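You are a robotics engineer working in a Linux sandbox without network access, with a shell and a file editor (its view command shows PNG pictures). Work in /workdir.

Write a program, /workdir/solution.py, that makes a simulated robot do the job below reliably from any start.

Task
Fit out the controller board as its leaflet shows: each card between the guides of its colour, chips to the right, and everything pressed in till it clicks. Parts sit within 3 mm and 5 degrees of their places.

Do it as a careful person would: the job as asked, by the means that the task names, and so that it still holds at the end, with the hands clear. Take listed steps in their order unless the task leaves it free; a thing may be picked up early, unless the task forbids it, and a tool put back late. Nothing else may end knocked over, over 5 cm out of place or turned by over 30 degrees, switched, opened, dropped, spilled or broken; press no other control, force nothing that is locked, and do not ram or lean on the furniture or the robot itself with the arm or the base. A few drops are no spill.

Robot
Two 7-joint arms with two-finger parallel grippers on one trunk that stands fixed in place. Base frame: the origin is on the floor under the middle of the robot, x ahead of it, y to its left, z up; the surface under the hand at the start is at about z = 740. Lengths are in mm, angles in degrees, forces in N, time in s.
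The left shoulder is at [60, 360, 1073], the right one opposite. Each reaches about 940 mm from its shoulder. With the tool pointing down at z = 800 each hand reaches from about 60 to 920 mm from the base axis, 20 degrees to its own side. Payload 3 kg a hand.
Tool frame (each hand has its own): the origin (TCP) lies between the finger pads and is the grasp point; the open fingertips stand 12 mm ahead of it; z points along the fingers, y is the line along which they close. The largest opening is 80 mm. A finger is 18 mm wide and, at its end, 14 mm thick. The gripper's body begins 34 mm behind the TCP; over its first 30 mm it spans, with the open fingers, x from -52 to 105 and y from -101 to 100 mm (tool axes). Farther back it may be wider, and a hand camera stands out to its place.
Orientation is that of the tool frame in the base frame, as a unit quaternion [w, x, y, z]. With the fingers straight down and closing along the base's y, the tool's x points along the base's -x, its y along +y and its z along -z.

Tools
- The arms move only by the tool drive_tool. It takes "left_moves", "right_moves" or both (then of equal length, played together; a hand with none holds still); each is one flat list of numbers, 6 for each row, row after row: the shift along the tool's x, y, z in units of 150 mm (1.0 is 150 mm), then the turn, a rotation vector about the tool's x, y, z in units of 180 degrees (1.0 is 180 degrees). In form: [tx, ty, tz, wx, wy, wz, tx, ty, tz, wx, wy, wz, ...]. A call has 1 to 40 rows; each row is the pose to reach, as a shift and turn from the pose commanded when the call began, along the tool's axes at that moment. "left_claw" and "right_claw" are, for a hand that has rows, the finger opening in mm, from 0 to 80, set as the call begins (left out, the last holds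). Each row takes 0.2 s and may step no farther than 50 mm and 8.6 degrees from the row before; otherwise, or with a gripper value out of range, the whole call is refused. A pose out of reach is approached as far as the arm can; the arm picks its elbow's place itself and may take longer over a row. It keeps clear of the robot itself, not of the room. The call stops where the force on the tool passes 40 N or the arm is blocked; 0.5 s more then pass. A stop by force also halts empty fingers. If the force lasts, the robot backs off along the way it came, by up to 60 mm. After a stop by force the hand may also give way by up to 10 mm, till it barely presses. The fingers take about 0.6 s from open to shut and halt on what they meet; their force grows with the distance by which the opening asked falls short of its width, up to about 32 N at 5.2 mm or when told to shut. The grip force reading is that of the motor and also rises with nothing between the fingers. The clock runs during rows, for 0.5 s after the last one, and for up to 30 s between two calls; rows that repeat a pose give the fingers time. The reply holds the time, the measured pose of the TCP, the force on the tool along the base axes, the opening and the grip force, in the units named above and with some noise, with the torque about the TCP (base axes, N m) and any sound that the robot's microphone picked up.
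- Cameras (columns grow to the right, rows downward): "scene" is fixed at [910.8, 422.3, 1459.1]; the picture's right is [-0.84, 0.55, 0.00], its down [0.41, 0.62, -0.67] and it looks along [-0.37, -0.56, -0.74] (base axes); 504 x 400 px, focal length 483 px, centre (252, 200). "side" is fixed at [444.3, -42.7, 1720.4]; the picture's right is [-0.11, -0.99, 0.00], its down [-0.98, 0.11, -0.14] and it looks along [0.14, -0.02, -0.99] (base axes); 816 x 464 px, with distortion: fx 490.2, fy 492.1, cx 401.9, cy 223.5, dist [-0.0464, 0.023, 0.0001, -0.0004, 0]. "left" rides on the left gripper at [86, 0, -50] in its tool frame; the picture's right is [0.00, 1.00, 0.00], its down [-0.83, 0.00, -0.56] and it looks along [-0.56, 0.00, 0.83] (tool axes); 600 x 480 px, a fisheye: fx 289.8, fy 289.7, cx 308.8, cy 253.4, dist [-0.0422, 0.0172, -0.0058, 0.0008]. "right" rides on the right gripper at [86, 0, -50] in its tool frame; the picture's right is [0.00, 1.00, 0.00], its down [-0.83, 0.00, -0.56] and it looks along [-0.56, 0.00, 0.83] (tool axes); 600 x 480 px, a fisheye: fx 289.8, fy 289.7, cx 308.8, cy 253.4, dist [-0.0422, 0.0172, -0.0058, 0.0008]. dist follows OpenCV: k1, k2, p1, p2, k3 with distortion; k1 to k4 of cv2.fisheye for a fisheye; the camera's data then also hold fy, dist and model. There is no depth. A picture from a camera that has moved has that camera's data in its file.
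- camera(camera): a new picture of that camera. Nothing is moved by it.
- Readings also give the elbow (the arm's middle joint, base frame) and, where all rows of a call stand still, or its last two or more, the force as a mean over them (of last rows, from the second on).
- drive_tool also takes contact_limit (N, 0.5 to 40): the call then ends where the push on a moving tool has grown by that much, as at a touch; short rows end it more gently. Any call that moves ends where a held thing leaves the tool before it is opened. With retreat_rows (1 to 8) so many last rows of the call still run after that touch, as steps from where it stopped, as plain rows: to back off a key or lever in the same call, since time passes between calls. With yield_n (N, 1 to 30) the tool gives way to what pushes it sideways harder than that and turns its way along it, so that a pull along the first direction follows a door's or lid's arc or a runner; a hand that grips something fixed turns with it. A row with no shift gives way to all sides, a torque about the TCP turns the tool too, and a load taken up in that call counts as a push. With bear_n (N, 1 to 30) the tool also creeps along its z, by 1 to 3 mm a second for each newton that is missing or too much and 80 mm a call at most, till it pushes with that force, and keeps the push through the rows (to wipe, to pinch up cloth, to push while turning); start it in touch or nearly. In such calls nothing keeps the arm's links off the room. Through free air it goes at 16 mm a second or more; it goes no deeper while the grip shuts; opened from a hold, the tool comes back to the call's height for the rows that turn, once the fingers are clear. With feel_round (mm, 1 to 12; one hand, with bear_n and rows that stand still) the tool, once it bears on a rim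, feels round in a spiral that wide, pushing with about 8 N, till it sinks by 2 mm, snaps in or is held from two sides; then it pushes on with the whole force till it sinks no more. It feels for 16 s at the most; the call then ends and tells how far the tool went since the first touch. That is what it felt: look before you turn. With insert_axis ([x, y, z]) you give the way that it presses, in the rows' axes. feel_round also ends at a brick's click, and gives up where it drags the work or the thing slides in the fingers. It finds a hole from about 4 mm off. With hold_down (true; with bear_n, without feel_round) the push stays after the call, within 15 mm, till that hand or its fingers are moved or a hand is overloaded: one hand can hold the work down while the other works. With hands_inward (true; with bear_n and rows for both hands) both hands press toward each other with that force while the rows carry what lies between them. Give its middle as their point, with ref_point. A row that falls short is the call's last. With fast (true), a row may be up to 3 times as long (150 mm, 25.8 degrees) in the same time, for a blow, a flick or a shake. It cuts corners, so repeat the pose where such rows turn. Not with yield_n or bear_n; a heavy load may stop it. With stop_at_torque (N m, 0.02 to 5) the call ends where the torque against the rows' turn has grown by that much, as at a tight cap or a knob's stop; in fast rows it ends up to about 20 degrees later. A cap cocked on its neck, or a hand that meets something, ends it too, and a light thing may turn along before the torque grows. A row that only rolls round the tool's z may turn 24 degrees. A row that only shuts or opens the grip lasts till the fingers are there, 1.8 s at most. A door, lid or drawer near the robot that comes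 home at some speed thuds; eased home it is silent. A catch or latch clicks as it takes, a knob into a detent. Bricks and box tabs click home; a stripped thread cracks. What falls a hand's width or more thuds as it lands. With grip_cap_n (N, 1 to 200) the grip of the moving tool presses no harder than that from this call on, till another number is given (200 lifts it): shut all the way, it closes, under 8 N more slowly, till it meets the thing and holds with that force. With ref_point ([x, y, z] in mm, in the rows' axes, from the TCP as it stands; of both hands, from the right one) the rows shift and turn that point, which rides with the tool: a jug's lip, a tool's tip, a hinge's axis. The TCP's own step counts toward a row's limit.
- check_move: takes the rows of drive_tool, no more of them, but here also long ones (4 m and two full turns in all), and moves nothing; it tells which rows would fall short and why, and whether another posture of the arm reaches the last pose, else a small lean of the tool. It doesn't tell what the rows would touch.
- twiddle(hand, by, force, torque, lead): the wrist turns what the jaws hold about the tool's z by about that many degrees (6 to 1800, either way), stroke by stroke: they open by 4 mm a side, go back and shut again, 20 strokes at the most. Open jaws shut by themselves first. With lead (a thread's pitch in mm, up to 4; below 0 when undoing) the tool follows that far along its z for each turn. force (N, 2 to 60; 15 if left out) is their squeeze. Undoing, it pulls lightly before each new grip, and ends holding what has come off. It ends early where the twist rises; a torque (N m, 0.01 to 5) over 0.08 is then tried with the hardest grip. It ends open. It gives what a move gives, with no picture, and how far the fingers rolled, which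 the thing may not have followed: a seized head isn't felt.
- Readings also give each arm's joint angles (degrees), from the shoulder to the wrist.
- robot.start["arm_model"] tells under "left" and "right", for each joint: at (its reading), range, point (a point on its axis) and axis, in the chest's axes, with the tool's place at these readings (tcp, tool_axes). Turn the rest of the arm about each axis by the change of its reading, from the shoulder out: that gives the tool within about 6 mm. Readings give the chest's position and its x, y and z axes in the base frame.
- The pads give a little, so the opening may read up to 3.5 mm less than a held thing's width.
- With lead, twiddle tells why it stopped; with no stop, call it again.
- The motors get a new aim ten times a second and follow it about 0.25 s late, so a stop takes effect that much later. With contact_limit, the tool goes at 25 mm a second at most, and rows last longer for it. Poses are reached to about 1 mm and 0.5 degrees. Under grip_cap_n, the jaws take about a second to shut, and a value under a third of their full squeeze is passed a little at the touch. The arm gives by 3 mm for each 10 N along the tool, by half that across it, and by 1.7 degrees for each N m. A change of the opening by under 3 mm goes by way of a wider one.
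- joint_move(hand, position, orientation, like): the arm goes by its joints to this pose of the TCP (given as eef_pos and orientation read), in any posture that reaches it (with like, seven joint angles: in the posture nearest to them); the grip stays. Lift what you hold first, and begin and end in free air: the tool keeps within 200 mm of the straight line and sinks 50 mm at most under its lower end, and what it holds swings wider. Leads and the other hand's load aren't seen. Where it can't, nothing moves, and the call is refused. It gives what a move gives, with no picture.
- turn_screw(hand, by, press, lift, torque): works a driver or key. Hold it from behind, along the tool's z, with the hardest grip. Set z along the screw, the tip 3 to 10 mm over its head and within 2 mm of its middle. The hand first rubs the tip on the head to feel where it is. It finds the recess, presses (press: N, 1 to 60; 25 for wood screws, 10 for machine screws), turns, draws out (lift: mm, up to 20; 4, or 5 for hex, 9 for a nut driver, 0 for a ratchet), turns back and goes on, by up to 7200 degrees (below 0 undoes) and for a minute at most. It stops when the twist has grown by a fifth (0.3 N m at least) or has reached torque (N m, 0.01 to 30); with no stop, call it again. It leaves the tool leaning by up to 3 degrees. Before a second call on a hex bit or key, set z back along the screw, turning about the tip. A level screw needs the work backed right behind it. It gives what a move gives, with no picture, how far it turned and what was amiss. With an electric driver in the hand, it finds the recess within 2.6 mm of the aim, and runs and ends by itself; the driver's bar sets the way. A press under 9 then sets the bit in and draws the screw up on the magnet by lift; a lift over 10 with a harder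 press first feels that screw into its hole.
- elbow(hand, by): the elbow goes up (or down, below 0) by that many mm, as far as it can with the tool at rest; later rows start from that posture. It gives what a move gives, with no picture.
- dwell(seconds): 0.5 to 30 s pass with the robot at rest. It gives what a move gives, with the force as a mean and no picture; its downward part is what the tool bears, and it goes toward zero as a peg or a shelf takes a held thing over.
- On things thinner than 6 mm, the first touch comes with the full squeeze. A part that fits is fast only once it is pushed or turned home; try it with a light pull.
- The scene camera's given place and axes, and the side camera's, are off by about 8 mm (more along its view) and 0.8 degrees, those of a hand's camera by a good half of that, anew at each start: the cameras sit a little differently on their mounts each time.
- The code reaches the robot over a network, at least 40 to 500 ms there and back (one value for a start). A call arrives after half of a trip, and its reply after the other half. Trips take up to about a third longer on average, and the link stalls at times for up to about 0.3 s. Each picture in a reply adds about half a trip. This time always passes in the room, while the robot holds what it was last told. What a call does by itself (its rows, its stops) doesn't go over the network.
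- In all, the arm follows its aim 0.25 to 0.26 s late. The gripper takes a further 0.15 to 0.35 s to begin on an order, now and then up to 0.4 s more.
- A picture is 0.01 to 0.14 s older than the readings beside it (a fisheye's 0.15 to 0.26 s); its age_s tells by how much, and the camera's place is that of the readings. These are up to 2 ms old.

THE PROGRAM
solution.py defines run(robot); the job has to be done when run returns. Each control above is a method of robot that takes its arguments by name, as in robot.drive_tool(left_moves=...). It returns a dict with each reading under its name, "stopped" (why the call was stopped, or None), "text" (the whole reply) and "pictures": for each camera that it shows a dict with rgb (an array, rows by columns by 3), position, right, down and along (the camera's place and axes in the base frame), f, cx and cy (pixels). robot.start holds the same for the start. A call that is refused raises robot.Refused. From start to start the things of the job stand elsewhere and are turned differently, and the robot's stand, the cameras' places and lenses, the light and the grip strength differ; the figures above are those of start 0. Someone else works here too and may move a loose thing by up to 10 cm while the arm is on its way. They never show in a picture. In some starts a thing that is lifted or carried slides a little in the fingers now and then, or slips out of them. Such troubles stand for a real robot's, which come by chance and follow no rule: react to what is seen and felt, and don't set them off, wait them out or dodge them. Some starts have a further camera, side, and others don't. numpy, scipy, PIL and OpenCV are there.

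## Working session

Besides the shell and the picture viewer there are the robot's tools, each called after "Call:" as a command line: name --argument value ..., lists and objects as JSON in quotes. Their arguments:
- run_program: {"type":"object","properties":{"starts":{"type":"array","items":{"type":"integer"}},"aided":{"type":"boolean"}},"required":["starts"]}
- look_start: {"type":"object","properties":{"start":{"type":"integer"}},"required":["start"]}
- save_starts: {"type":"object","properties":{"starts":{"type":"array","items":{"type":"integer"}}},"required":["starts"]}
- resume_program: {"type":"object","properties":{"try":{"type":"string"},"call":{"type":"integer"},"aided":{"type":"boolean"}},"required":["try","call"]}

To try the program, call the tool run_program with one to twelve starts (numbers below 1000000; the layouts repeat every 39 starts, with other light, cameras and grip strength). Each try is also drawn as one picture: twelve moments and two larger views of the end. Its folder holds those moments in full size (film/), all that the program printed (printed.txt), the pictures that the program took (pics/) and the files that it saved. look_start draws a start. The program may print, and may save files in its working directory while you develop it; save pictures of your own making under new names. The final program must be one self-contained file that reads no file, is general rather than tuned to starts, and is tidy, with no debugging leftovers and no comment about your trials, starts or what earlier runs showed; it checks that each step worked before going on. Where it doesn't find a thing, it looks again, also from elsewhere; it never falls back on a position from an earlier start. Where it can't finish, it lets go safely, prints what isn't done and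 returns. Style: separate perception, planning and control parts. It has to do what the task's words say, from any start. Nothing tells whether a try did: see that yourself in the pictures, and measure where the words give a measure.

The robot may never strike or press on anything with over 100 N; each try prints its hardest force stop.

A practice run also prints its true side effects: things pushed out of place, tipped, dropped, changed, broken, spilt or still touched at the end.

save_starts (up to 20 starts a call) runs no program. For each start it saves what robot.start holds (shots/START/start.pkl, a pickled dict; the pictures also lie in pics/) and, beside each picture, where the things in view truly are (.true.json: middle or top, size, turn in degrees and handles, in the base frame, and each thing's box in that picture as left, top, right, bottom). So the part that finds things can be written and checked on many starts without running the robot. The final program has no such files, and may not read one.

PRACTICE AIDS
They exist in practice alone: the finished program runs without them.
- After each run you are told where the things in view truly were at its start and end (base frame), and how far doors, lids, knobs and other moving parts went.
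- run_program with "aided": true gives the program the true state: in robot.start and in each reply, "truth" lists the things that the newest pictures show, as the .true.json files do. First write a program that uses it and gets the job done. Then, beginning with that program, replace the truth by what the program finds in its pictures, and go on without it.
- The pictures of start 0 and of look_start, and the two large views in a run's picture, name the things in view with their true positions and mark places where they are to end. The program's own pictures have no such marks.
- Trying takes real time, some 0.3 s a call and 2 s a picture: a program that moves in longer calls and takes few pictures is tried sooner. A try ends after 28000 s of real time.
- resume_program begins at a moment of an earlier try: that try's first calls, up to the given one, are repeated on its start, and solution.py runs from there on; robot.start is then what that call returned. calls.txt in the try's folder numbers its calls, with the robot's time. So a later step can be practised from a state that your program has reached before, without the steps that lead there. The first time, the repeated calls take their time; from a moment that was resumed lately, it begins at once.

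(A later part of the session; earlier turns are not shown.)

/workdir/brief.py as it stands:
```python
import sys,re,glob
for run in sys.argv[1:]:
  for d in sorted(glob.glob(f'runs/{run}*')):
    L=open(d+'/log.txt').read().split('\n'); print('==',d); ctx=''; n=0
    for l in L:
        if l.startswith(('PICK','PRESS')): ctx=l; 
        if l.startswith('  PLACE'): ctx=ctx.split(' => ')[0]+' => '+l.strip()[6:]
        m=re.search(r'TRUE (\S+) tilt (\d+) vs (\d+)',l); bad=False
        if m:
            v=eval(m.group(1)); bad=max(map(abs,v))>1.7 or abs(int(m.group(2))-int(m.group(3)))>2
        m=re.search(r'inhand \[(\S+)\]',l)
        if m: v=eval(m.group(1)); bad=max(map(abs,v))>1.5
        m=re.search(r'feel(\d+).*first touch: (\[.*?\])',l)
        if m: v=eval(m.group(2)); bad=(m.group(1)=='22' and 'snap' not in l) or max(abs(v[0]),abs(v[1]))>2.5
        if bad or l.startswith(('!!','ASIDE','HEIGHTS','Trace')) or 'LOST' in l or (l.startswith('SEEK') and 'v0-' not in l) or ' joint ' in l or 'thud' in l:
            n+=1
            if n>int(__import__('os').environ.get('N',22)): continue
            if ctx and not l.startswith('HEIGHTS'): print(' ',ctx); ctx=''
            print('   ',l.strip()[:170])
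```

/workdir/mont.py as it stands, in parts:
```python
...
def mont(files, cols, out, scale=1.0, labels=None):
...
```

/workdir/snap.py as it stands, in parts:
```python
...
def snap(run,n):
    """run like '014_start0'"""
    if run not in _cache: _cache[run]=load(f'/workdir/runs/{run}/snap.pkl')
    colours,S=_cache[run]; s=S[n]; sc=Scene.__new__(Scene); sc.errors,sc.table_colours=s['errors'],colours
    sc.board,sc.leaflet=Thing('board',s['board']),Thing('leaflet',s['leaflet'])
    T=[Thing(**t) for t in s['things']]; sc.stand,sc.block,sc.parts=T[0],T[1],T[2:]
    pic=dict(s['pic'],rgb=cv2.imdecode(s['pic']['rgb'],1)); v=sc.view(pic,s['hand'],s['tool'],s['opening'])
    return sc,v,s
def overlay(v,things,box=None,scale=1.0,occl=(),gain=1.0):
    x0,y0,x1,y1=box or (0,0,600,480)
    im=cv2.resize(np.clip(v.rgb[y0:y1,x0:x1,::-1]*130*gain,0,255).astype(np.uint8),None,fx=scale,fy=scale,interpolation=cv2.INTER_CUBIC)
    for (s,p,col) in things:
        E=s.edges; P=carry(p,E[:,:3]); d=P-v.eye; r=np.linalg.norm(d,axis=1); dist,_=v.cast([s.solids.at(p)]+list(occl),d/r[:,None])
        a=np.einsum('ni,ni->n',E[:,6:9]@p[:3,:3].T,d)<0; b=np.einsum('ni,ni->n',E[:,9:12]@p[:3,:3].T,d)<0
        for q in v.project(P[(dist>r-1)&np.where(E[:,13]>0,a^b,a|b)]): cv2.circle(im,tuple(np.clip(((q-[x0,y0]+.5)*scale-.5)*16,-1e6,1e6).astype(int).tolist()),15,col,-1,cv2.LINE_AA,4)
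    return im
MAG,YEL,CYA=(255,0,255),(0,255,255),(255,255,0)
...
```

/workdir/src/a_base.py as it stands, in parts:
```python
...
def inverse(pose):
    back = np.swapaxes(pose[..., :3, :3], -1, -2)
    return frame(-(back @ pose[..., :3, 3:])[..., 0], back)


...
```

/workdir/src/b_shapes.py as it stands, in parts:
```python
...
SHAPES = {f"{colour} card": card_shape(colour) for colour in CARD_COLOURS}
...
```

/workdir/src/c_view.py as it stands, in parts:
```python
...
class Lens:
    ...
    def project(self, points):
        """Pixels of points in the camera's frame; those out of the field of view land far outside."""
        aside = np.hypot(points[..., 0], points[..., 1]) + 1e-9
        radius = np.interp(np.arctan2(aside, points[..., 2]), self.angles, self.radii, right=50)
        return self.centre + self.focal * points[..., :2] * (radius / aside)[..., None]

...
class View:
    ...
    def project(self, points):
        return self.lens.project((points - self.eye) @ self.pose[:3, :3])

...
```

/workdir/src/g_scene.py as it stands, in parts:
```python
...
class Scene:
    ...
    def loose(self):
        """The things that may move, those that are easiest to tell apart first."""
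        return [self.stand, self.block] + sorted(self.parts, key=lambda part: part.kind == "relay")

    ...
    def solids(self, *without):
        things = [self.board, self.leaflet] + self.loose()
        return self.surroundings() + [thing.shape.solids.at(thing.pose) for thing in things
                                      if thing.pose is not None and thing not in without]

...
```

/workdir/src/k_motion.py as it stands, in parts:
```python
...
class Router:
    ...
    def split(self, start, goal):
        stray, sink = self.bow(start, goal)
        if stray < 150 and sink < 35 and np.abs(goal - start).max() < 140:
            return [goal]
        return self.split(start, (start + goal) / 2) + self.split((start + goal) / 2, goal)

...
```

Call:
run_program --starts '[511,525,526,529,535,537]' --aided true

```text
start 511: the program ran to its end; ended at 900 s after 512 calls; force stops 0; side effects: none; picture: runs/021_start511/film.png
truly, at the start (base frame, mm): white circuit card middle [575.0, 113.0, 787.0], turned -90.0 degrees; red circuit card middle [575.0, 39.0, 787.0], turned -90.0 degrees; yellow circuit card middle [575.0, 183.0, 787.0], turned -90.0 degrees; green circuit card middle [575.0, 75.0, 787.0], turned -90.0 degrees; blue circuit card middle [575.0, 147.0, 787.0], turned -90.0 degrees; relay middle [625.0, -362.0, 762.0], turned -157.0 degrees; blade fuse middle [462.0, 159.0, 744.0], turned 89.0 degrees; relay middle [749.0, -339.0, 762.0], turned -87.0 degrees; blade fuse middle [468.0, 25.0, 744.0], turned 77.0 degrees; green loop plug middle [929.0, -228.0, 759.0], turned 12.0 degrees; orange loop plug middle [508.0, -269.0, 759.0], turned -150.0 degrees; capacitor middle [489.0, -32.0, 763.0], turned 75.0 degrees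; memory cell middle [429.0, -92.0, 757.0], turned 79.0 degrees; card stand middle [575.0, 115.0, 753.0], turned -90.0 degrees; parts block middle [575.0, -119.0, 747.0], turned -90.0 degrees; force sensor middle [585.0, 525.0, 752.0], turned -90.0 degrees
truly, at the end (base frame, mm): white circuit card middle [738.0, 134.0, 797.0], turned -90.0 degrees; red circuit card middle [738.0, 97.0, 797.0], turned -90.0 degrees; yellow circuit card middle [738.0, 61.0, 797.0], turned -90.0 degrees; green circuit card middle [738.0, 25.0, 797.0], turned -90.0 degrees; blue circuit card middle [738.0, -11.0, 797.0], turned -90.0 degrees; relay middle [763.0, -58.0, 777.0], turned 90.0 degrees; blade fuse middle [714.0, -58.0, 770.0], turned 90.0 degrees; relay middle [763.0, -105.0, 777.0], turned 90.0 degrees; blade fuse middle [714.0, -105.0, 770.0], turned 90.0 degrees; green loop plug middle [665.0, -50.0, 774.0], turned 91.0 degrees; orange loop plug middle [665.0, -108.0, 774.0], turned 89.0 degrees; capacitor middle [760.0, -153.0, 776.0], turned 25.0 degrees; memory cell middle [695.0, -153.0, 770.0], turned -57.0 degrees; force sensor middle [585.0, 525.0, 752.0], turned -90.0 degrees; stop button middle [665.0, 520.0, 752.0], turned -90.0 degrees; parts block middle [576.0, -119.0, 747.0], turned -89.0 degrees
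Trying again, as dropped on purpose.
Trying again, as the fingers did not close on the capacitor as expected.
Trying again, as dropped on purpose.
Trying again, as dropped on purpose.
All parts have clicked home.
cpu 165 sim 900 calls 512

start 525: the program ran to its end; ended at 1169 s after 611 calls; force stops 0; side effects: none; picture: runs/021_start525/film.png
truly, at the start (base frame, mm): white circuit card middle [577.0, 121.0, 787.0], turned -95.0 degrees; red circuit card middle [570.0, 48.0, 787.0], turned -95.0 degrees; yellow circuit card middle [584.0, 191.0, 787.0], turned -95.0 degrees; green circuit card middle [573.0, 84.0, 787.0], turned -95.0 degrees; blue circuit card middle [580.0, 156.0, 787.0], turned -95.0 degrees; relay middle [502.0, -207.0, 762.0], turned -1.0 degrees; blade fuse middle [874.0, -332.0, 744.0], turned -71.0 degrees; relay middle [510.0, -64.0, 762.0], turned 48.0 degrees; blade fuse middle [625.0, -284.0, 744.0], turned 63.0 degrees; green loop plug middle [400.0, -253.0, 759.0], turned 167.0 degrees; orange loop plug middle [459.0, -260.0, 759.0], turned 20.0 degrees; capacitor middle [555.0, -300.0, 763.0], turned 84.0 degrees; memory cell middle [562.0, -370.0, 757.0], turned -24.0 degrees; card stand middle [577.0, 123.0, 753.0], turned -95.0 degrees; parts block middle [575.0, -169.0, 747.0], turned -90.0 degrees
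truly, at the end (base frame, mm): white circuit card middle [738.0, 84.0, 797.0], turned -90.0 degrees; red circuit card middle [738.0, 47.0, 797.0], turned -90.0 degrees; yellow circuit card middle [738.0, 11.0, 797.0], turned -90.0 degrees; green circuit card middle [738.0, -25.0, 797.0], turned -90.0 degrees; blue circuit card middle [738.0, -61.0, 797.0], turned -90.0 degrees; relay middle [763.0, -108.0, 777.0], turned -90.0 degrees; blade fuse middle [714.0, -155.0, 770.0], turned -90.0 degrees; relay middle [763.0, -155.0, 777.0], turned -90.0 degrees; blade fuse middle [714.0, -108.0, 770.0], turned -90.0 degrees; green loop plug middle [665.0, -100.0, 774.0], turned 90.0 degrees; orange loop plug middle [665.0, -158.0, 774.0], turned -90.0 degrees; capacitor middle [760.0, -203.0, 776.0], turned -145.0 degrees; memory cell middle [695.0, -203.0, 770.0], turned -123.0 degrees; force sensor middle [585.0, 475.0, 752.0], turned -90.0 degrees; stop button middle [665.0, 470.0, 752.0], turned -90.0 degrees; parts block middle [576.0, -166.0, 747.0], turned -90.0 degrees
Trying again, as dropped on purpose.
Trying again, as dropped on purpose.
Trying again, as dropped on purpose.
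Trying again, as something is no longer where it was.
Trying again, as the capacitor did not go in.
All parts have clicked home.
cpu 170 sim 1169 calls 611

start 526: the program ran to its end; ended at 1225 s after 682 calls; force stops 0; side effects: none; picture: runs/021_start526/film.png
truly, at the start (base frame, mm): white circuit card middle [621.0, 134.0, 787.0], turned -94.0 degrees; red circuit card middle [617.0, 60.0, 787.0], turned -94.0 degrees; yellow circuit card middle [626.0, 204.0, 787.0], turned -94.0 degrees; green circuit card middle [619.0, 96.0, 787.0], turned -94.0 degrees; blue circuit card middle [624.0, 168.0, 787.0], turned -94.0 degrees; relay middle [638.0, 8.0, 762.0], turned -138.0 degrees; blade fuse middle [510.0, 30.0, 744.0], turned -160.0 degrees; relay middle [513.0, -36.0, 762.0], turned -165.0 degrees; blade fuse middle [494.0, -250.0, 744.0], turned 25.0 degrees; green loop plug middle [535.0, -88.0, 759.0], turned -91.0 degrees; orange loop plug middle [580.0, -11.0, 759.0], turned 28.0 degrees; capacitor middle [735.0, -316.0, 763.0], turned -124.0 degrees; memory cell middle [689.0, -252.0, 757.0], turned 14.0 degrees; parts block middle [625.0, -118.0, 747.0], turned -90.0 degrees; card stand middle [621.0, 136.0, 753.0], turned -94.0 degrees
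truly, at the end (base frame, mm): white circuit card middle [788.0, 135.0, 797.0], turned -90.0 degrees; red circuit card middle [788.0, 97.0, 797.0], turned -90.0 degrees; yellow circuit card middle [788.0, 61.0, 797.0], turned -90.0 degrees; green circuit card middle [788.0, 25.0, 797.0], turned -90.0 degrees; blue circuit card middle [788.0, -11.0, 797.0], turned -90.0 degrees; relay middle [813.0, -58.0, 777.0], turned 90.0 degrees; blade fuse middle [764.0, -58.0, 770.0], turned 90.0 degrees; relay middle [813.0, -105.0, 777.0], turned 90.0 degrees; blade fuse middle [764.0, -105.0, 770.0], turned 90.0 degrees; green loop plug middle [715.0, -49.0, 774.0], turned 90.0 degrees; orange loop plug middle [715.0, -107.0, 774.0], turned -90.0 degrees; capacitor middle [810.0, -152.0, 776.0], turned -62.0 degrees; memory cell middle [745.0, -153.0, 770.0], turned 161.0 degrees; force sensor middle [635.0, 525.0, 752.0], turned -90.0 degrees; stop button middle [715.0, 520.0, 752.0], turned -90.0 degrees
Trying again, as dropped on purpose.
Trying again, as dropped on purpose.
Trying again, as something is no longer where it was.
Trying again, as the blue card did not go in.
Trying again, as the left arm refused a move: it found no way there; nothing moved.
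Trying again, as the left arm refused a move: it found no way there; nothing moved.
Trying again, as the left arm refused a move: it found no way there; nothing moved.
Trying again, as the left arm refused a move: it found no way there; nothing moved.
Trying again, as dropped on purpose.
Trying again, as the right arm was stopped on its way.
All parts have clicked home.
cpu 164 sim 1225 calls 666

start 529: the program ran to its end; ended at 2155 s after 1116 calls; force stops 0; side effects: none; picture: runs/021_start529/film.png
truly, at the start (base frame, mm): white circuit card middle [675.0, 123.0, 787.0], turned -88.0 degrees; red circuit card middle [678.0, 50.0, 787.0], turned -88.0 degrees; yellow circuit card middle [673.0, 194.0, 787.0], turned -88.0 degrees; green circuit card middle [677.0, 86.0, 787.0], turned -88.0 degrees; blue circuit card middle [674.0, 158.0, 787.0], turned -88.0 degrees; relay middle [702.0, -392.0, 762.0], turned 40.0 degrees; blade fuse middle [694.0, -272.0, 744.0], turned -25.0 degrees; relay middle [549.0, 60.0, 762.0], turned -139.0 degrees; blade fuse middle [721.0, -141.0, 746.0], turned 180.0 degrees; green loop plug middle [744.0, -214.0, 759.0], turned 158.0 degrees; orange loop plug middle [907.0, -245.0, 759.0], turned 11.0 degrees; capacitor middle [808.0, -348.0, 763.0], turned 94.0 degrees; memory cell middle [698.0, -6.0, 757.0], turned -56.0 degrees; card stand middle [675.0, 125.0, 753.0], turned -88.0 degrees; parts block middle [675.0, -119.0, 747.0], turned -90.0 degrees
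truly, at the end (base frame, mm): white circuit card middle [838.0, 134.0, 797.0], turned -90.0 degrees; red circuit card middle [838.0, 97.0, 797.0], turned -90.0 degrees; yellow circuit card middle [838.0, 61.0, 797.0], turned -90.0 degrees; green circuit card middle [838.0, 25.0, 797.0], turned -90.0 degrees; blue circuit card middle [838.0, -11.0, 797.0], turned -90.0 degrees; relay middle [854.0, -33.0, 773.0], turned 90.0 degrees; blade fuse middle [694.0, -272.0, 744.0], turned -25.0 degrees; relay middle [863.0, -105.0, 784.0], turned -90.0 degrees; blade fuse middle [721.0, -141.0, 746.0], turned 180.0 degrees; green loop plug middle [744.0, -214.0, 759.0], turned 158.0 degrees; orange loop plug middle [907.0, -245.0, 759.0], turned 11.0 degrees; capacitor middle [808.0, -348.0, 763.0], turned 94.0 degrees; memory cell middle [698.0, -6.0, 757.0], turned -56.0 degrees; force sensor middle [685.0, 525.0, 752.0], turned -90.0 degrees
Trying again, as the relay did not go in.
Trying again, as dropped on purpose.
Trying again, as dropped on purpose.
Trying again, as something is no longer where it was.
Trying again, as dropped on purpose.
Trying again, as the relay is caught on something.
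Trying again, as the relay is caught on something.
Trying again, as the relay is caught on something.
Trying again, as the relay is caught on something.
Trying again, as the right arm has no free way.
Trying again, as the fingers met something beside the relay.
Trying again, as the relay is caught on something.
Trying again, as the relay is caught on something.
Trying again, as the relay is caught on something.
Trying again, as the relay is caught on something.
Trying again, as the relay is caught on something.
Trying again, as the relay is caught on something.
Trying again, as the relay is caught on something.
Trying again, as the fingers met something beside the relay.
Trying again, as the right arm has no free way.
Trying again, as the fingers met something beside the relay.
Trying again, as the relay is caught on something.
Trying again, as the fingers met something beside the relay.
Trying again, as the fingers met something beside the relay.
Trying again, as the relay is caught on something.
Trying again, as the relay is caught on something.
Trying again, as the relay is caught on something.
Trying again, as the fingers met something beside the relay.
Trying again, as the relay is caught on something.
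Giving up, as too many tries failed.
Not done: relay, relay, memory cell, capacitor, fuse, fuse, orange plug, green plug.
cpu 371 sim 2155 calls 1116

start 535: the program ran to its end; ended at 1244 s after 704 calls; force stops 0; side effects: none; picture: runs/021_start535/film.png
truly, at the start (base frame, mm): white circuit card middle [656.0, 45.0, 787.0], turned -90.0 degrees; red circuit card middle [657.0, -29.0, 787.0], turned -90.0 degrees; yellow circuit card middle [656.0, 115.0, 787.0], turned -90.0 degrees; green circuit card middle [657.0, 7.0, 787.0], turned -90.0 degrees; blue circuit card middle [656.0, 79.0, 787.0], turned -90.0 degrees; relay middle [694.0, -323.0, 762.0], turned 45.0 degrees; blade fuse middle [565.0, 99.0, 744.0], turned 7.0 degrees; relay middle [525.0, -176.0, 762.0], turned -82.0 degrees; blade fuse middle [718.0, -149.0, 746.0], turned 0.0 degrees; green loop plug middle [822.0, -283.0, 759.0], turned -6.0 degrees; orange loop plug middle [500.0, -282.0, 759.0], turned 117.0 degrees; capacitor middle [785.0, -335.0, 763.0], turned 121.0 degrees; memory cell middle [859.0, -318.0, 757.0], turned -172.0 degrees; card stand middle [656.0, 46.0, 753.0], turned -90.0 degrees; parts block middle [675.0, -169.0, 747.0], turned -90.0 degrees; force sensor middle [685.0, 475.0, 752.0], turned -90.0 degrees
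truly, at the end (base frame, mm): white circuit card middle [838.0, 84.0, 797.0], turned -90.0 degrees; red circuit card middle [838.0, 47.0, 797.0], turned -90.0 degrees; yellow circuit card middle [838.0, 11.0, 797.0], turned -90.0 degrees; green circuit card middle [838.0, -25.0, 797.0], turned -90.0 degrees; blue circuit card middle [838.0, -61.0, 797.0], turned -90.0 degrees; relay middle [863.0, -155.0, 777.0], turned 90.0 degrees; blade fuse middle [814.0, -108.0, 770.0], turned 90.0 degrees; relay middle [863.0, -108.0, 777.0], turned 90.0 degrees; blade fuse middle [814.0, -155.0, 770.0], turned 90.0 degrees; green loop plug middle [765.0, -100.0, 774.0], turned -90.0 degrees; orange loop plug middle [765.0, -158.0, 774.0], turned -90.0 degrees; capacitor middle [860.0, -203.0, 776.0], turned -175.0 degrees; memory cell middle [795.0, -203.0, 770.0], turned -132.0 degrees; force sensor middle [685.0, 475.0, 752.0], turned -90.0 degrees
Trying again, as dropped on purpose.
Trying again, as dropped on purpose.
Trying again, as the right arm was stopped on its way.
Trying again, as the right arm was stopped on its way.
Trying again, as the relay has left the fingers.
Trying again, as dropped on purpose.
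Trying again, as the fingers met something beside the fuse.
All parts have clicked home.
cpu 198 sim 1244 calls 704

start 537: the program ran to its end; ended at 812 s after 486 calls; force stops 0; side effects: none; picture: runs/021_start537/film.png
truly, at the start (base frame, mm): white circuit card middle [620.0, 7.0, 787.0], turned -86.0 degrees; red circuit card middle [625.0, -67.0, 787.0], turned -86.0 degrees; yellow circuit card middle [615.0, 77.0, 787.0], turned -86.0 degrees; green circuit card middle [622.0, -31.0, 787.0], turned -86.0 degrees; blue circuit card middle [617.0, 41.0, 787.0], turned -86.0 degrees; relay middle [613.0, -409.0, 762.0], turned 114.0 degrees; blade fuse middle [491.0, -32.0, 744.0], turned -165.0 degrees; relay middle [820.0, -319.0, 762.0], turned 43.0 degrees; blade fuse middle [671.0, -247.0, 744.0], turned -155.0 degrees; green loop plug middle [553.0, -133.0, 759.0], turned -46.0 degrees; orange loop plug middle [497.0, -232.0, 759.0], turned -6.0 degrees; capacitor middle [478.0, -137.0, 763.0], turned 99.0 degrees; memory cell middle [647.0, -115.0, 757.0], turned 84.0 degrees; card stand middle [620.0, 9.0, 753.0], turned -86.0 degrees; stop button middle [715.0, 420.0, 752.0], turned -90.0 degrees; force sensor middle [635.0, 425.0, 752.0], turned -90.0 degrees
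truly, at the end (base frame, mm): white circuit card middle [788.0, 35.0, 797.0], turned -90.0 degrees; red circuit card middle [788.0, -3.0, 797.0], turned -90.0 degrees; yellow circuit card middle [788.0, -39.0, 797.0], turned -90.0 degrees; green circuit card middle [788.0, -75.0, 797.0], turned -90.0 degrees; blue circuit card middle [788.0, -111.0, 797.0], turned -90.0 degrees; relay middle [813.0, -158.0, 777.0], turned 90.0 degrees; blade fuse middle [764.0, -158.0, 770.0], turned -90.0 degrees; relay middle [813.0, -205.0, 777.0], turned 90.0 degrees; blade fuse middle [764.0, -205.0, 770.0], turned -90.0 degrees; green loop plug middle [715.0, -149.0, 774.0], turned -90.0 degrees; orange loop plug middle [715.0, -207.0, 774.0], turned 90.0 degrees; capacitor middle [810.0, -253.0, 776.0], turned -137.0 degrees; memory cell middle [745.0, -253.0, 770.0], turned -74.0 degrees; force sensor middle [635.0, 425.0, 752.0], turned -90.0 degrees; parts block middle [625.0, -218.0, 747.0], turned -90.0 degrees; stop button middle [715.0, 420.0, 752.0], turned -90.0 degrees
Trying again, as dropped on purpose.
Trying again, as something is no longer where it was.
Trying again, as dropped on purpose.
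Trying again, as dropped on purpose.
All parts have clicked home.
cpu 135 sim 812 calls 486
```

```bash
cd /workdir && N=26 python brief.py 021_start511 021_start525 021_start526 | cut -c1-165
```

```text
== runs/021_start511
  PICK #140 relay [625.6,-361.7,767.5] right w28 open42 tilt0 cost6.5
    !! INJECTED relay [624.7,-361.,814.4]
    !! #151 dropped on purpose
    SEEK v25-28 [('relay', '[624.3,-360.8,767.5] up1.00')] lost []
  PICK #226 capacitor [489.2,-32.2,763.] right w30 open44 tilt0 cost4.7
    !! #234 the fingers did not close on the capacitor as expected
    SEEK v36-39 [('capacitor', '[538.5,-5.,763.] up1.00')] lost []
  PICK #249 capacitor [538.5,-5.,763.] right w30 open44 tilt0 cost4.7 => #259 home tool[758.3,-154.1,788.4] tilt0 rel44
    v41 TRUE [2.1,0.3,-0.3] tilt 0 vs 0
  PICK #268 fuse [461.2,163.6,744.5] right w29 open43 tilt30 cost19.9 => #280 slot tool[574.7,-156.8,769.9] tilt60 rel43
    #290 522s r feel3/3 [577.,-157.5,769.9] F[0.1,2.6,3.7] w28.2 first touch: [3.0, -0.6, 0.0]
  PICK #299 fuse [574.8,-146.5,765.] left w9 open23 tilt35 cost9.2
    !! INJECTED fuse [566.2,-146.,850.4]
    !! #313 dropped on purpose
    SEEK v47-50 [('fuse', '[574.9,-147.1,765.] up1.00')] lost []
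  PICK #420 green plug [928.4,-226.8,759.5] right ROUGH open31 tilt36 cost18.1
    ASIDE
    SEEK v61-64 [('green plug', '[400.3,-70.9,759.5] up1.00')] lost []
  PICK #452 green plug [400.3,-70.9,759.5] left w14 open28 tilt15 cost5.4
    !! INJECTED green plug [400.8,-71.6,849.1]
    !! #465 dropped on purpose
    SEEK v66-69 [('green plug', '[399.5,-70.4,759.5] up1.00')] lost []
    HEIGHTS v72 [-0.3,-0.4,-0.2,-0.4,-0.3,-0.6,-0.4,0.4,0.1,0.2,0.3,-0.6,0.5]
== runs/021_start525
  PICK #83 yellow card [583.3,192.9,821.4] right w13 open22 tilt3 cost7.9
    !! INJECTED yellow card [584.1,196.,901.3]
    !! #97 dropped on purpose
    SEEK v19-22 [('yellow card', '[582.8,192.7,821.4] up1.00')] lost []
  PICK #135 green card [573.4,84.7,821.4] right w13 open27 tilt3 cost5.9
    !! INJECTED green card [575.6,87.3,915.8]
    !! #149 dropped on purpose
    SEEK v26-29 [('green card', '[573.7,85.2,821.4] up1.00')] lost []
  PICK #269 capacitor [555.3,-300.2,763.] right w30 open44 tilt5 cost4.6 => #279 home tool[760.4,-202.,789.3] tilt5 rel44
    !! INJECTED capacitor [762.,-201.,854.3]
    !! #285 dropped on purpose
    SEEK v42-45 [('capacitor', '[832.1,-267.9,755.] up-0.00')] lost []
  PICK #318 capacitor [400.,90.,755.] right w30 open44 tilt45 cost6.4
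    v48 LOST ['capacitor']
    !! #323 something is no longer where it was
    SEEK v49-52 [('capacitor', '[399.9,88.6,755.] up0.00')] lost []
  PICK #337 capacitor [399.9,88.6,755.] right w30 open44 tilt55 cost9.6 => #348 home tool[757.8,-211.7,772.8] tilt35 rel44
    v55 TRUE [0.7,0.3,2.1] tilt 1 vs 0
    #357 687s r feel22/3 [758.,-213.5,778.] F[-1.2,0.5,1.] w28.5 first touch: [1.1, -1.9, -6.3] it sank and bears again, or is held from two sides
    v56 TRUE [0.5,-0.,2.] tilt 1 vs 0
    #363 698s r feel22/4 [757.5,-213.7,778.1] F[0.1,0.5,0.5] w28.5 first touch: [-0.6, -2.6, -6.4] it sank and bears again, or is held from two sides
    #369 709s r feel22/6 [757.3,-213.8,778.] F[-1.,0.2,0.8] w28.5 first touch: [-0.8, -3.2, -6.5] it sank and bears again, or is held from two sides
    !! #370 the capacitor did not go in
    ASIDE
    SEEK v58-61 [('capacitor', '[419.2,-56.8,763.] up1.00')] lost []
  PICK #432 fuse [400.,80.,744.5] right w29 open43 tilt30 cost18.5 => #446 slot tool[576.2,-242.,770.6] tilt60 rel43
    #455 888s r feel3/3 [576.3,-245.3,770.] F[0.4,0.7,1.2] w28.0 first touch: [0.4, -2.7, 0.0]
    HEIGHTS v83 [0.2,-2.1,0.5,0.3,0.2,0.,0.2,0.7,0.1,0.5,0.3,0.4,0.7]
== runs/021_start526
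  PICK #120 blue card [623.5,168.6,821.4] right w13 open27 tilt15 cost6.3 => #132 home tool[787.4,-8.,839.9] tilt15 rel19
    !! INJECTED blue card [787.2,-6.5,927.3]
    !! #138 dropped on purpose
    SEEK v24-27 [('blue card', '[810.8,-108.1,774.3] up-0.03')] lost []
  PICK #193 blue card [621.2,132.6,821.4] right w13 open27 tilt15 cost6.3
    !! INJECTED blue card [619.5,134.8,903.2]
    !! #207 dropped on purpose
    SEEK v34-47 [('blue card', '[625.,134.7,821.4] up1.00')] lost []
  PICK #254 blue card [625.,134.7,821.4] left w13 open27 tilt15 cost6.7
    v48 LOST ['stand', 'blue card']
    !! #258 something is no longer where it was
    SEEK v49-52 [('stand', '[621.7,136.4,753.5] up1.00'), ('blue card', '[622.6,135.3,821.4] up1.00')] lost []
  PICK #271 blue card [622.6,135.3,821.4] left w13 open27 tilt15 cost6.7 => #283 home tool[787.4,-8.,841.] tilt15 rel19
    v54 TRUE [-2.3,-1.2,-1.1] tilt 20 vs 0
    #289 514s l feel22/3 [793.6,-8.3,869.6] F[-0.2,-0.9,2.1] w12.3 first touch: [7.1, -0.5, -12.1] it sank and bears again, or is held from two sides
    #293 538s l feel22/4 [795.3,-7.8,868.8] F[-3.2,0.4,8.] w12.3 first touch: [6.2, 1.3, -3.8]
    #297 552s l feel22/6 [794.8,-10.1,868.9] F[1.,0.1,0.6] w12.3 first touch: [6.9, -2.0, -12.3] it sank and bears again, or is held from two sides
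    !! #298 the blue card did not go in
    ASIDE
    SEEK v55-58 [('blue card', '[401.2,-193.2,749.8] up0.00')] lost []
  PICK #318 blue card [401.2,-193.2,749.8] left w44 open58 tilt30 cost17.8
    !! #321 the left arm refused a move: it found no way there; nothing moved
    !! halving [23.,9.4,0.,111.5,-4.2,73.8,-14.5] [61.7,51.7,-1.,67.8,-7.7,89.3,-15.2]
    !! #322 the left arm refused a move: it found no way there; nothing moved
    !! halving [41.3,30.8,0.9,89.5,-6.6,81.8,-14.4] [61.7,51.7,-1.,67.8,-7.7,89.3,-15.2]
    !! #323 the left arm refused a move: it found no way there; nothing moved
    !! halving [50.5,41.4,1.3,78.5,-7.8,85.8,-14.4] [61.7,51.7,-1.,67.8,-7.7,89.3,-15.2]
    !! #324 the left arm refused a move: it found no way there; nothing moved
  PICK #324 blue card [401.2,-193.2,749.8] left w44 open58 tilt30 cost17.8
    !! #325 the left arm refused a move: it found no way there; nothing moved
    !! halving [54.2,46.4,2.8,73.5,-9.5,87.2,-13.8] [58.,49.1,0.9,70.7,-8.6,88.3,-104.5]
    !! #326 the left arm refused a move: it found no way there; nothing moved
```

```bash
cd /workdir && N=30 python brief.py 021_start529 021_start535 021_start537 | cut -c1-165
```

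```text
== runs/021_start529
  PICK #45 relay [549.5,59.7,767.5] right w21 open35 tilt35 cost8.2 => #56 loosely tool[862.2,-58.8,802.4] tilt35 rel30
    !! #72 the relay did not go in
    ASIDE
    SEEK v16-19 [('relay', '[520.1,-89.9,767.5] up1.00')] lost []
  PICK #95 relay [520.1,-89.9,767.5] right w21 open35 tilt35 cost8.3
    !! INJECTED relay [521.5,-90.6,875.4]
    #106 247s r drive [521.6,-90.5,875.4] F[-0.4,0.2,-0.1] w45.7 heard: thud
    !! #107 dropped on purpose
    SEEK v21-24 [('relay', '[520.3,-89.9,767.5] up1.00')] lost []
  PICK #122 relay [702.,-392.6,767.5] right w21 open35 tilt30 cost8.6 => #133 loosely tool[862.4,-58.8,801.9] tilt30 rel35
    !! INJECTED relay [859.,-98.3,889.9]
    !! #136 dropped on purpose
    SEEK v26-39 [('relay', '[853.7,-30.2,768.8] up-0.45')] lost []
  PICK #183 relay [520.3,-89.9,767.5] right w21 open35 tilt30 cost12.5 => #194 loosely tool[860.2,-58.8,806.8] tilt30 rel30
    #202 419s r feel3/3 [862.5,-57.2,814.4] F[-0.1,-1.1,1.5] w20.5 first touch: [2.8, 1.8, -7.1] it sank and bears again, or is held from two sides
  PICK #204 relay [853.7,-30.2,768.8] right ROUGH open27 tilt19 cost28.9
    v42 LOST ['relay']
    !! #208 something is no longer where it was
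    SEEK v43-46 [('relay', '[843.5,-84.5,771.7] up-0.15')] lost []
  PICK #269 relay [520.3,-90.,767.5] right w21 open35 tilt25 cost7.5 => #280 loosely tool[863.,-105.8,797.3] tilt25 rel35
    !! INJECTED relay [863.8,-105.9,817.5]
    !! #288 dropped on purpose
    SEEK v55-68 [('relay', '[824.7,-102.5,779.2] up-0.01')] lost []
  PICK #360 white card [676.1,121.3,821.4] left w13 open22 tilt11 cost7.3 => #372 home tool[838.3,134.2,842.2] tilt10 rel27
    v73 TRUE [1.5,1.1,5.1] tilt 1 vs 0
  PICK #457 relay [854.8,-27.2,770.4] right ROUGH open43 tilt28 cost12.4
    !! #468 the relay is caught on something
    SEEK v83-86 [('relay', '[854.1,-28.2,773.6] up0.04')] lost []
  PICK #483 relay [854.1,-28.2,773.6] right ROUGH open44 tilt28 cost17.1
    !! #494 the relay is caught on something
    SEEK v88-91 [('relay', '[855.3,-28.5,771.9] up0.05')] lost []
  PICK #508 relay [855.3,-28.5,771.9] right ROUGH open40 tilt39 cost19.8
    !! #518 the relay is caught on something
    SEEK v93-96 [('relay', '[853.7,-28.8,774.3] up0.02')] lost []
  PICK #533 relay [853.7,-28.8,774.3] right ROUGH open40 tilt28 cost24.0
    !! #544 the relay is caught on something
    SEEK v98-111 [('relay', '[855.,-28.6,772.6] up-0.00')] lost []
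  PICK #591 relay [855.,-28.6,772.6] right ROUGH open29 tilt32 cost24.4
    !! #596 the right arm has no free way
  PICK #596 relay [855.,-30.,772.6] right ROUGH open35 tilt24 cost16.2
    !! #603 the fingers met something beside the relay
    SEEK v114-117 [('relay', '[854.7,-28.3,773.4] up0.04')] lost []
  PICK #617 relay [854.7,-28.3,773.4] right ROUGH open43 tilt39 cost22.0
    !! #628 the relay is caught on something
== runs/021_start535
  PICK #68 white card [656.8,42.1,821.4] left w13 open22 tilt15 cost7.4 => #80 home tool[837.5,84.,842.5] tilt15 rel27
    !! INJECTED white card [837.2,83.7,914.7]
    !! #86 dropped on purpose
    SEEK v18-21 [('white card', '[837.8,83.5,832.9] up1.00')] lost []
  PICK #107 red card [656.9,-29.4,821.4] left w13 open22 tilt20 cost8.5 => #120 home tool[836.5,48.,842.] tilt20 rel19
    !! INJECTED red card [836.9,47.6,918.1]
    !! #126 dropped on purpose
    SEEK v25-28 [('red card', '[837.4,47.9,832.] up1.00')] lost []
  PICK #170 green card [656.3,6.9,821.4] right w13 open27 tilt25 cost7.5 => #183 home tool[835.4,-24.,842.8] tilt25 rel19
    v33 TRUE [0.5,0.2,2.1] tilt 0 vs 0
  PICK #190 blue card [656.3,78.7,821.4] right w13 open27 tilt20 cost6.7
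    #200 373s r joint [655.6,81.2,860.7] F[0.,-0.8,0.] w0.2 the held thing left the tool; the commanded pose i
    !! #200 the right arm was stopped on its way
    SEEK v35-38 [('blue card', '[655.2,80.,821.4] up1.00')] lost []
  PICK #246 relay [693.2,-322.8,767.5] right w21 open35 tilt10 cost11.8 => #257 loosely tool[862.,-156.1,814.9] tilt10 rel35
    #258 479s r joint [795.7,-257.9,904.1] F[0.1,-0.2,-0.5] w0.3 heard: thud the held thing left the tool; the commanded pose i
    !! #258 the right arm was stopped on its way
    SEEK v43-46 [('relay', '[752.4,-378.8,750.5] up0.00')] lost []
  PICK #272 relay [752.4,-378.8,750.5] right w28 open42 tilt10 cost24.3 => #282 table tool[528.7,-121.,754.5] tilt10 rel42
    v48 TRUE [-2.4,-0.1,0.1] tilt 90 vs 90
  PICK #316 relay [519.6,-130.,767.5] right w21 open35 tilt10 cost11.8 => #327 loosely tool[861.8,-156.1,814.5] tilt10 rel35
    v53 TRUE [-0.8,-0.2,4.2] tilt 1 vs 0
    #335 614s r feel3/3 [860.7,-159.7,819.] F[-0.6,-0.2,1.1] w0.0 first touch: [-1.1, -3.4, 0.6] the held thing left the tool; the commanded pose i
    !! #337 the relay has left the fingers
    SEEK v54-67 [('relay', '[860.6,-158.1,788.2] up0.99')] lost []
  PICK #395 memory cell [858.1,-318.7,757.] right w17 open31 tilt10 cost4.4 => #405 home tool[794.2,-203.5,777.8] tilt10 rel31
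    !! INJECTED memory cell [853.7,-307.7,873.4]
    #407 731s r drive [853.7,-307.7,873.4] F[0.1,-0.2,-0.6] w40.9 heard: thud
    !! #408 dropped on purpose
    SEEK v70-73 [('memory cell', '[760.,-303.3,748.3] up0.00')] lost []
  PICK #442 memory cell [449.6,10.,748.3] right w17 open31 tilt45 cost7.6 => #454 home tool[789.7,-211.7,782.3] tilt45 rel31
    v77 TRUE [0.8,0.4,1.1] tilt 3 vs 0
    v77 inhand [-2.5,-0.,2.5]
   => #459 home tool[788.,-214.8,782.3] tilt45 rel31
    v78 TRUE [3.2,0.3,-1.9] tilt 3 vs 0
    v79 TRUE [3.8,-0.3,-1.2] tilt 3 vs 0
    #467 848s r feel22/3 [790.8,-210.2,783.4] F[-0.5,1.,0.8] w15.8 first touch: [2.8, 4.0, -10.5] heard: snap it sank and bears again, or is held from two sides
  PICK #554 fuse [719.9,-154.1,745.9] right ROUGH open39 tilt0 cost15.6
    !! #562 the fingers met something beside the fuse
    SEEK v90-93 [('fuse', '[719.4,-153.7,744.5] up-0.00')] lost []
  PICK #576 fuse [719.4,-153.7,744.5] right ROUGH open47 tilt12 cost20.5
    ASIDE
== runs/021_start537
  PICK #102 green card [622.7,-30.9,821.4] right w13 open27 tilt6 cost6.1
    !! INJECTED green card [622.3,-27.5,899.5]
    !! #115 dropped on purpose
    SEEK v21-24 [('green card', '[622.,-31.1,821.4] up1.00')] lost []
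  PICK #207 memory cell [646.1,-114.8,757.] right w17 open31 tilt5 cost4.6 => #217 home tool[745.,-252.1,777.5] tilt5 rel31
    v34 LOST ['green plug']
    !! #220 something is no longer where it was
    SEEK v35-38 [('green plug', '[552.9,-133.6,759.5] up1.00')] lost []
  PICK #266 fuse [486.,-33.4,744.5] right w29 open43 tilt30 cost18.4 => #279 slot tool[624.4,-293.3,769.9] tilt60 rel43
    !! INJECTED fuse [473.9,-21.4,1030.8]
    #281 480s r drive [474.1,-21.4,1030.8] F[0.6,0.2,-0.1] w53.2 heard: thud
    !! #282 dropped on purpose
    SEEK v43-46 [('fuse', '[480.3,-20.1,744.5] up-0.00')] lost []
  PICK #344 fuse [665.8,-249.,744.5] right ROUGH open39 tilt12 cost5.5
    !! INJECTED fuse [670.8,-247.4,853.2]
    #355 594s r drive [671.1,-247.2,853.5] F[0.2,0.3,0.3] w53.0 heard: thud
    !! #356 dropped on purpose
    SEEK v53-56 [('fuse', '[665.6,-249.1,744.5] up-0.00')] lost []
    HEIGHTS v68 [-0.1,-0.7,-0.1,-0.4,-0.1,-0.4,-0.4,0.1,-0.2,-0.,-0.1,-0.5,-0.]
```

```bash
cd /workdir && sed -n 1,100p runs/021_start529/log.txt | grep -v " drive " | cut -c1-150 | head -84
```

```text
SEEK v0-13  lost []
BOARD [820.3,-10.7] early [5, 6] errors [-2.1,1.7,-5.7,-0.3,0.4,0.1,-2.2,-0.4,-0.8,0.2,-0.3,0.4]
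PICK #45 relay [549.5,59.7,767.5] right w21 open35 tilt35 cost8.2
    v14 track relay [-0.3,0.,-0.] [-0.,0.,-1.] g0.78
    #52 110s r grope4 [548.8,60.7,780.] F[0.,0.2,0.4] w35.4 
    #54 114s r grope2.5 [548.2,60.5,807.8] F[-0.2,0.1,0.2] w20.6 
  PLACE #56 loosely tool[862.2,-58.8,802.4] tilt35 rel30
    v15 TRUE [-0.2,0.4,0.] tilt 0 vs 0
    #62 126s r grope2.5 [862.1,-58.1,804.] F[-0.8,-0.3,-0.4] w20.5 the force on the tool changed by as much as was as
    #63 143s r feel3/3 [862.3,-57.7,802.4] F[1.7,1.2,2.2] w20.6 first touch: [-0.2, 0.2, -0.9] 
    #64 145s r grope12 [861.5,-58.3,815.3] F[-0.2,0.1,-0.3] w20.6 
    #66 149s r grope2.5 [862.,-58.6,804.5] F[0.5,0.8,0.4] w20.5 the force on the tool changed by as much as was as
    #67 166s r feel3/4 [861.1,-57.5,801.5] F[-0.3,-2.1,2.6] w20.5 first touch: [-1.3, 1.0, -2.1] 
    #68 168s r grope12 [861.5,-58.2,816.4] F[-0.1,-0.1,-0.9] w20.5 
    #70 172s r grope2.5 [862.1,-58.3,804.3] F[-0.3,0.,-0.4] w20.5 the force on the tool changed by as much as was as
    #71 189s r feel3/6 [862.5,-57.7,801.7] F[-4.7,-3.3,3.7] w20.4 first touch: [0.2, 0.7, -2.0] 
    #72 191s r grope12 [863.9,-56.5,816.1] F[0.2,-0.5,-0.9] w20.4 
!! #72 the relay did not go in
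ASIDE
    #80 207s r grope3 [520.7,-89.7,780.5] F[0.,0.6,0.6] w20.4 the force on the tool changed by as much as was as
SEEK v16-19 [('relay', '[520.1,-89.9,767.5] up1.00')] lost []
PICK #95 relay [520.1,-89.9,767.5] right w21 open35 tilt35 cost8.3
    v20 track relay [-0.1,-0.3,-0.] [-0.,0.,-1.] g0.48
    #101 239s r grope4 [520.5,-91.2,779.5] F[0.3,-0.4,0.8] w35.5 
    #103 243s r grope2.5 [520.9,-90.7,808.1] F[0.2,-0.6,0.5] w20.7 
!! INJECTED relay [521.5,-90.6,875.4]
!! #107 dropped on purpose
SEEK v21-24 [('relay', '[520.3,-89.9,767.5] up1.00')] lost []
PICK #122 relay [702.,-392.6,767.5] right w21 open35 tilt30 cost8.6
    v25 track relay [0.5,0.5,-0.] [0.,0.,0.] g0.90
    #129 288s r grope4 [701.8,-391.9,779.6] F[0.1,-0.3,-1.2] w35.2 
    #131 292s r grope2.5 [702.5,-392.,807.6] F[0.9,-0.2,0.4] w20.5 
  PLACE #133 loosely tool[862.4,-58.8,801.9] tilt30 rel35
!! INJECTED relay [859.,-98.3,889.9]
!! #136 dropped on purpose
SEEK v26-39 [('relay', '[853.7,-30.2,768.8] up-0.45')] lost []
PICK #183 relay [520.3,-89.9,767.5] right w21 open35 tilt30 cost12.5
    v40 track relay [-0.2,-0.1,-0.] [-0.,-0.,0.2] g0.93
    #190 392s r grope4 [522.,-92.2,784.3] F[-0.6,0.3,0.2] w35.1 
    #192 395s r grope2.5 [522.4,-92.5,812.5] F[-0.2,-0.1,-0.8] w20.5 
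  PLACE #194 loosely tool[860.2,-58.8,806.8] tilt30 rel30
    v41 TRUE [0.5,0.2,0.5] tilt 0 vs 0
    #201 410s r grope2.5 [860.2,-59.7,821.6] F[0.,0.9,0.5] w20.5 the force on the tool changed by as much as was as
    #202 419s r feel3/3 [862.5,-57.2,814.4] F[-0.1,-1.1,1.5] w20.5 first touch: [2.8, 1.8, -7.1] it sank and bears again, or is held from two sides
PICK #204 relay [853.7,-30.2,768.8] right ROUGH open27 tilt19 cost28.9
    v42 track relay [-1.6,4.5,0.] [0.3,-3.9,-1.9] g0.88
    v42 LOST ['relay']
!! #208 something is no longer where it was
SEEK v43-46 [('relay', '[843.5,-84.5,771.7] up-0.15')] lost []
PICK #221 relay [843.5,-84.5,771.7] right w44 open58 tilt13 cost28.7
    v47 track relay [0.1,0.3,-0.2] [-0.2,-0.8,-0.] g0.91
    #228 476s r grope4 [846.,-85.3,790.4] F[0.7,-0.3,-0.3] w58.6 
    #230 480s r grope2.5 [847.,-85.3,818.] F[-0.3,-0.2,-0.3] w43.3 
  PLACE #232 table tool[533.6,-95.5,762.6] tilt55 rel58
    v48 TRUE [0.3,-0.2,0.2] tilt 90 vs 90
    v48 inhand [0.,0.,0.]
    v49 TRUE [0.8,0.5,-0.3] tilt 90 vs 90
    v49 inhand [0.3,-0.,0.4]
    #241 496s r grope2.5 [533.5,-95.9,762.5] F[-1.5,-0.8,-1.4] w43.3 the force on the tool changed by as much as was as
PICK #244 relay [520.3,-90.,750.5] right w28 open42 tilt30 cost14.7
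    v50 track relay [-0.3,0.1,-0.] [-0.,0.3,-0.] g0.71
    #252 520s r grope4 [513.5,-96.4,757.6] F[-0.1,-0.1,0.4] w42.1 
    #254 524s r grope2.5 [513.6,-96.3,786.1] F[0.2,0.3,-1.5] w27.7 
  PLACE #257 table tool[520.3,-82.6,776.6] tilt60 rel42
    v51 TRUE [-0.4,-0.1,-0.1] tilt 0 vs 0
    v51 inhand [-0.,-0.,0.]
    v52 TRUE [0.4,0.3,-0.4] tilt 0 vs 0
    v52 inhand [-0.,-0.,0.]
    #266 542s r grope2.5 [520.5,-82.4,776.7] F[-0.7,0.,-0.5] w27.7 the force on the tool changed by as much as was as
PICK #269 relay [520.3,-90.,767.5] right w21 open35 tilt25 cost7.5
    v53 track relay [0.5,-0.3,-0.] [-0.,0.,-0.4] g0.53
    #276 559s r grope4 [520.8,-90.7,774.7] F[0.9,-0.3,-0.5] w35.5 
    #278 563s r grope2.5 [520.6,-89.9,802.5] F[-0.5,0.7,-0.1] w20.6 
  PLACE #280 loosely tool[863.,-105.8,797.3] tilt25 rel35
    v54 TRUE [-0.7,0.2,0.7] tilt 1 vs 0
```

```bash
cd /workdir && cat > t_v.py <<'EOF'
from snap import *
def around(run,n,P,r=70,size=300,things=True,gain=1.2):
    sc,v,s=snap(run,n); q=v.project(np.array(P,float)).astype(int); x,y=np.clip(q-r,0,[600-2*r,480-2*r])
    T=[(t.shape,t.pose,MAG) for t in sc.loose() if t.pose is not None] if things else []
    if s['kind']: T.append((SHAPES[s['kind']],s['tool']@inverse(s['grip']),YEL))
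    return overlay(v,T,(x,y,x+2*r,y+2*r),size/2/r,occl=sc.solids(),gain=gain)
if __name__=='__main__':
    ims=[];lab=[]
    for a in sys.argv[1:]:
        run,ns,P=a.split(':'); P=eval(P)
        for n in eval(f'[{ns}]'): ims.append(around(run,n,P[:3],*P[3:])); lab.append(n)
    mont(ims,4,'v/a.png',labels=lab)
EOF
python t_v.py 021_start529:15,31,32,41,42,44,55,83:855,-55,770,80
```

```text
(no output)
```

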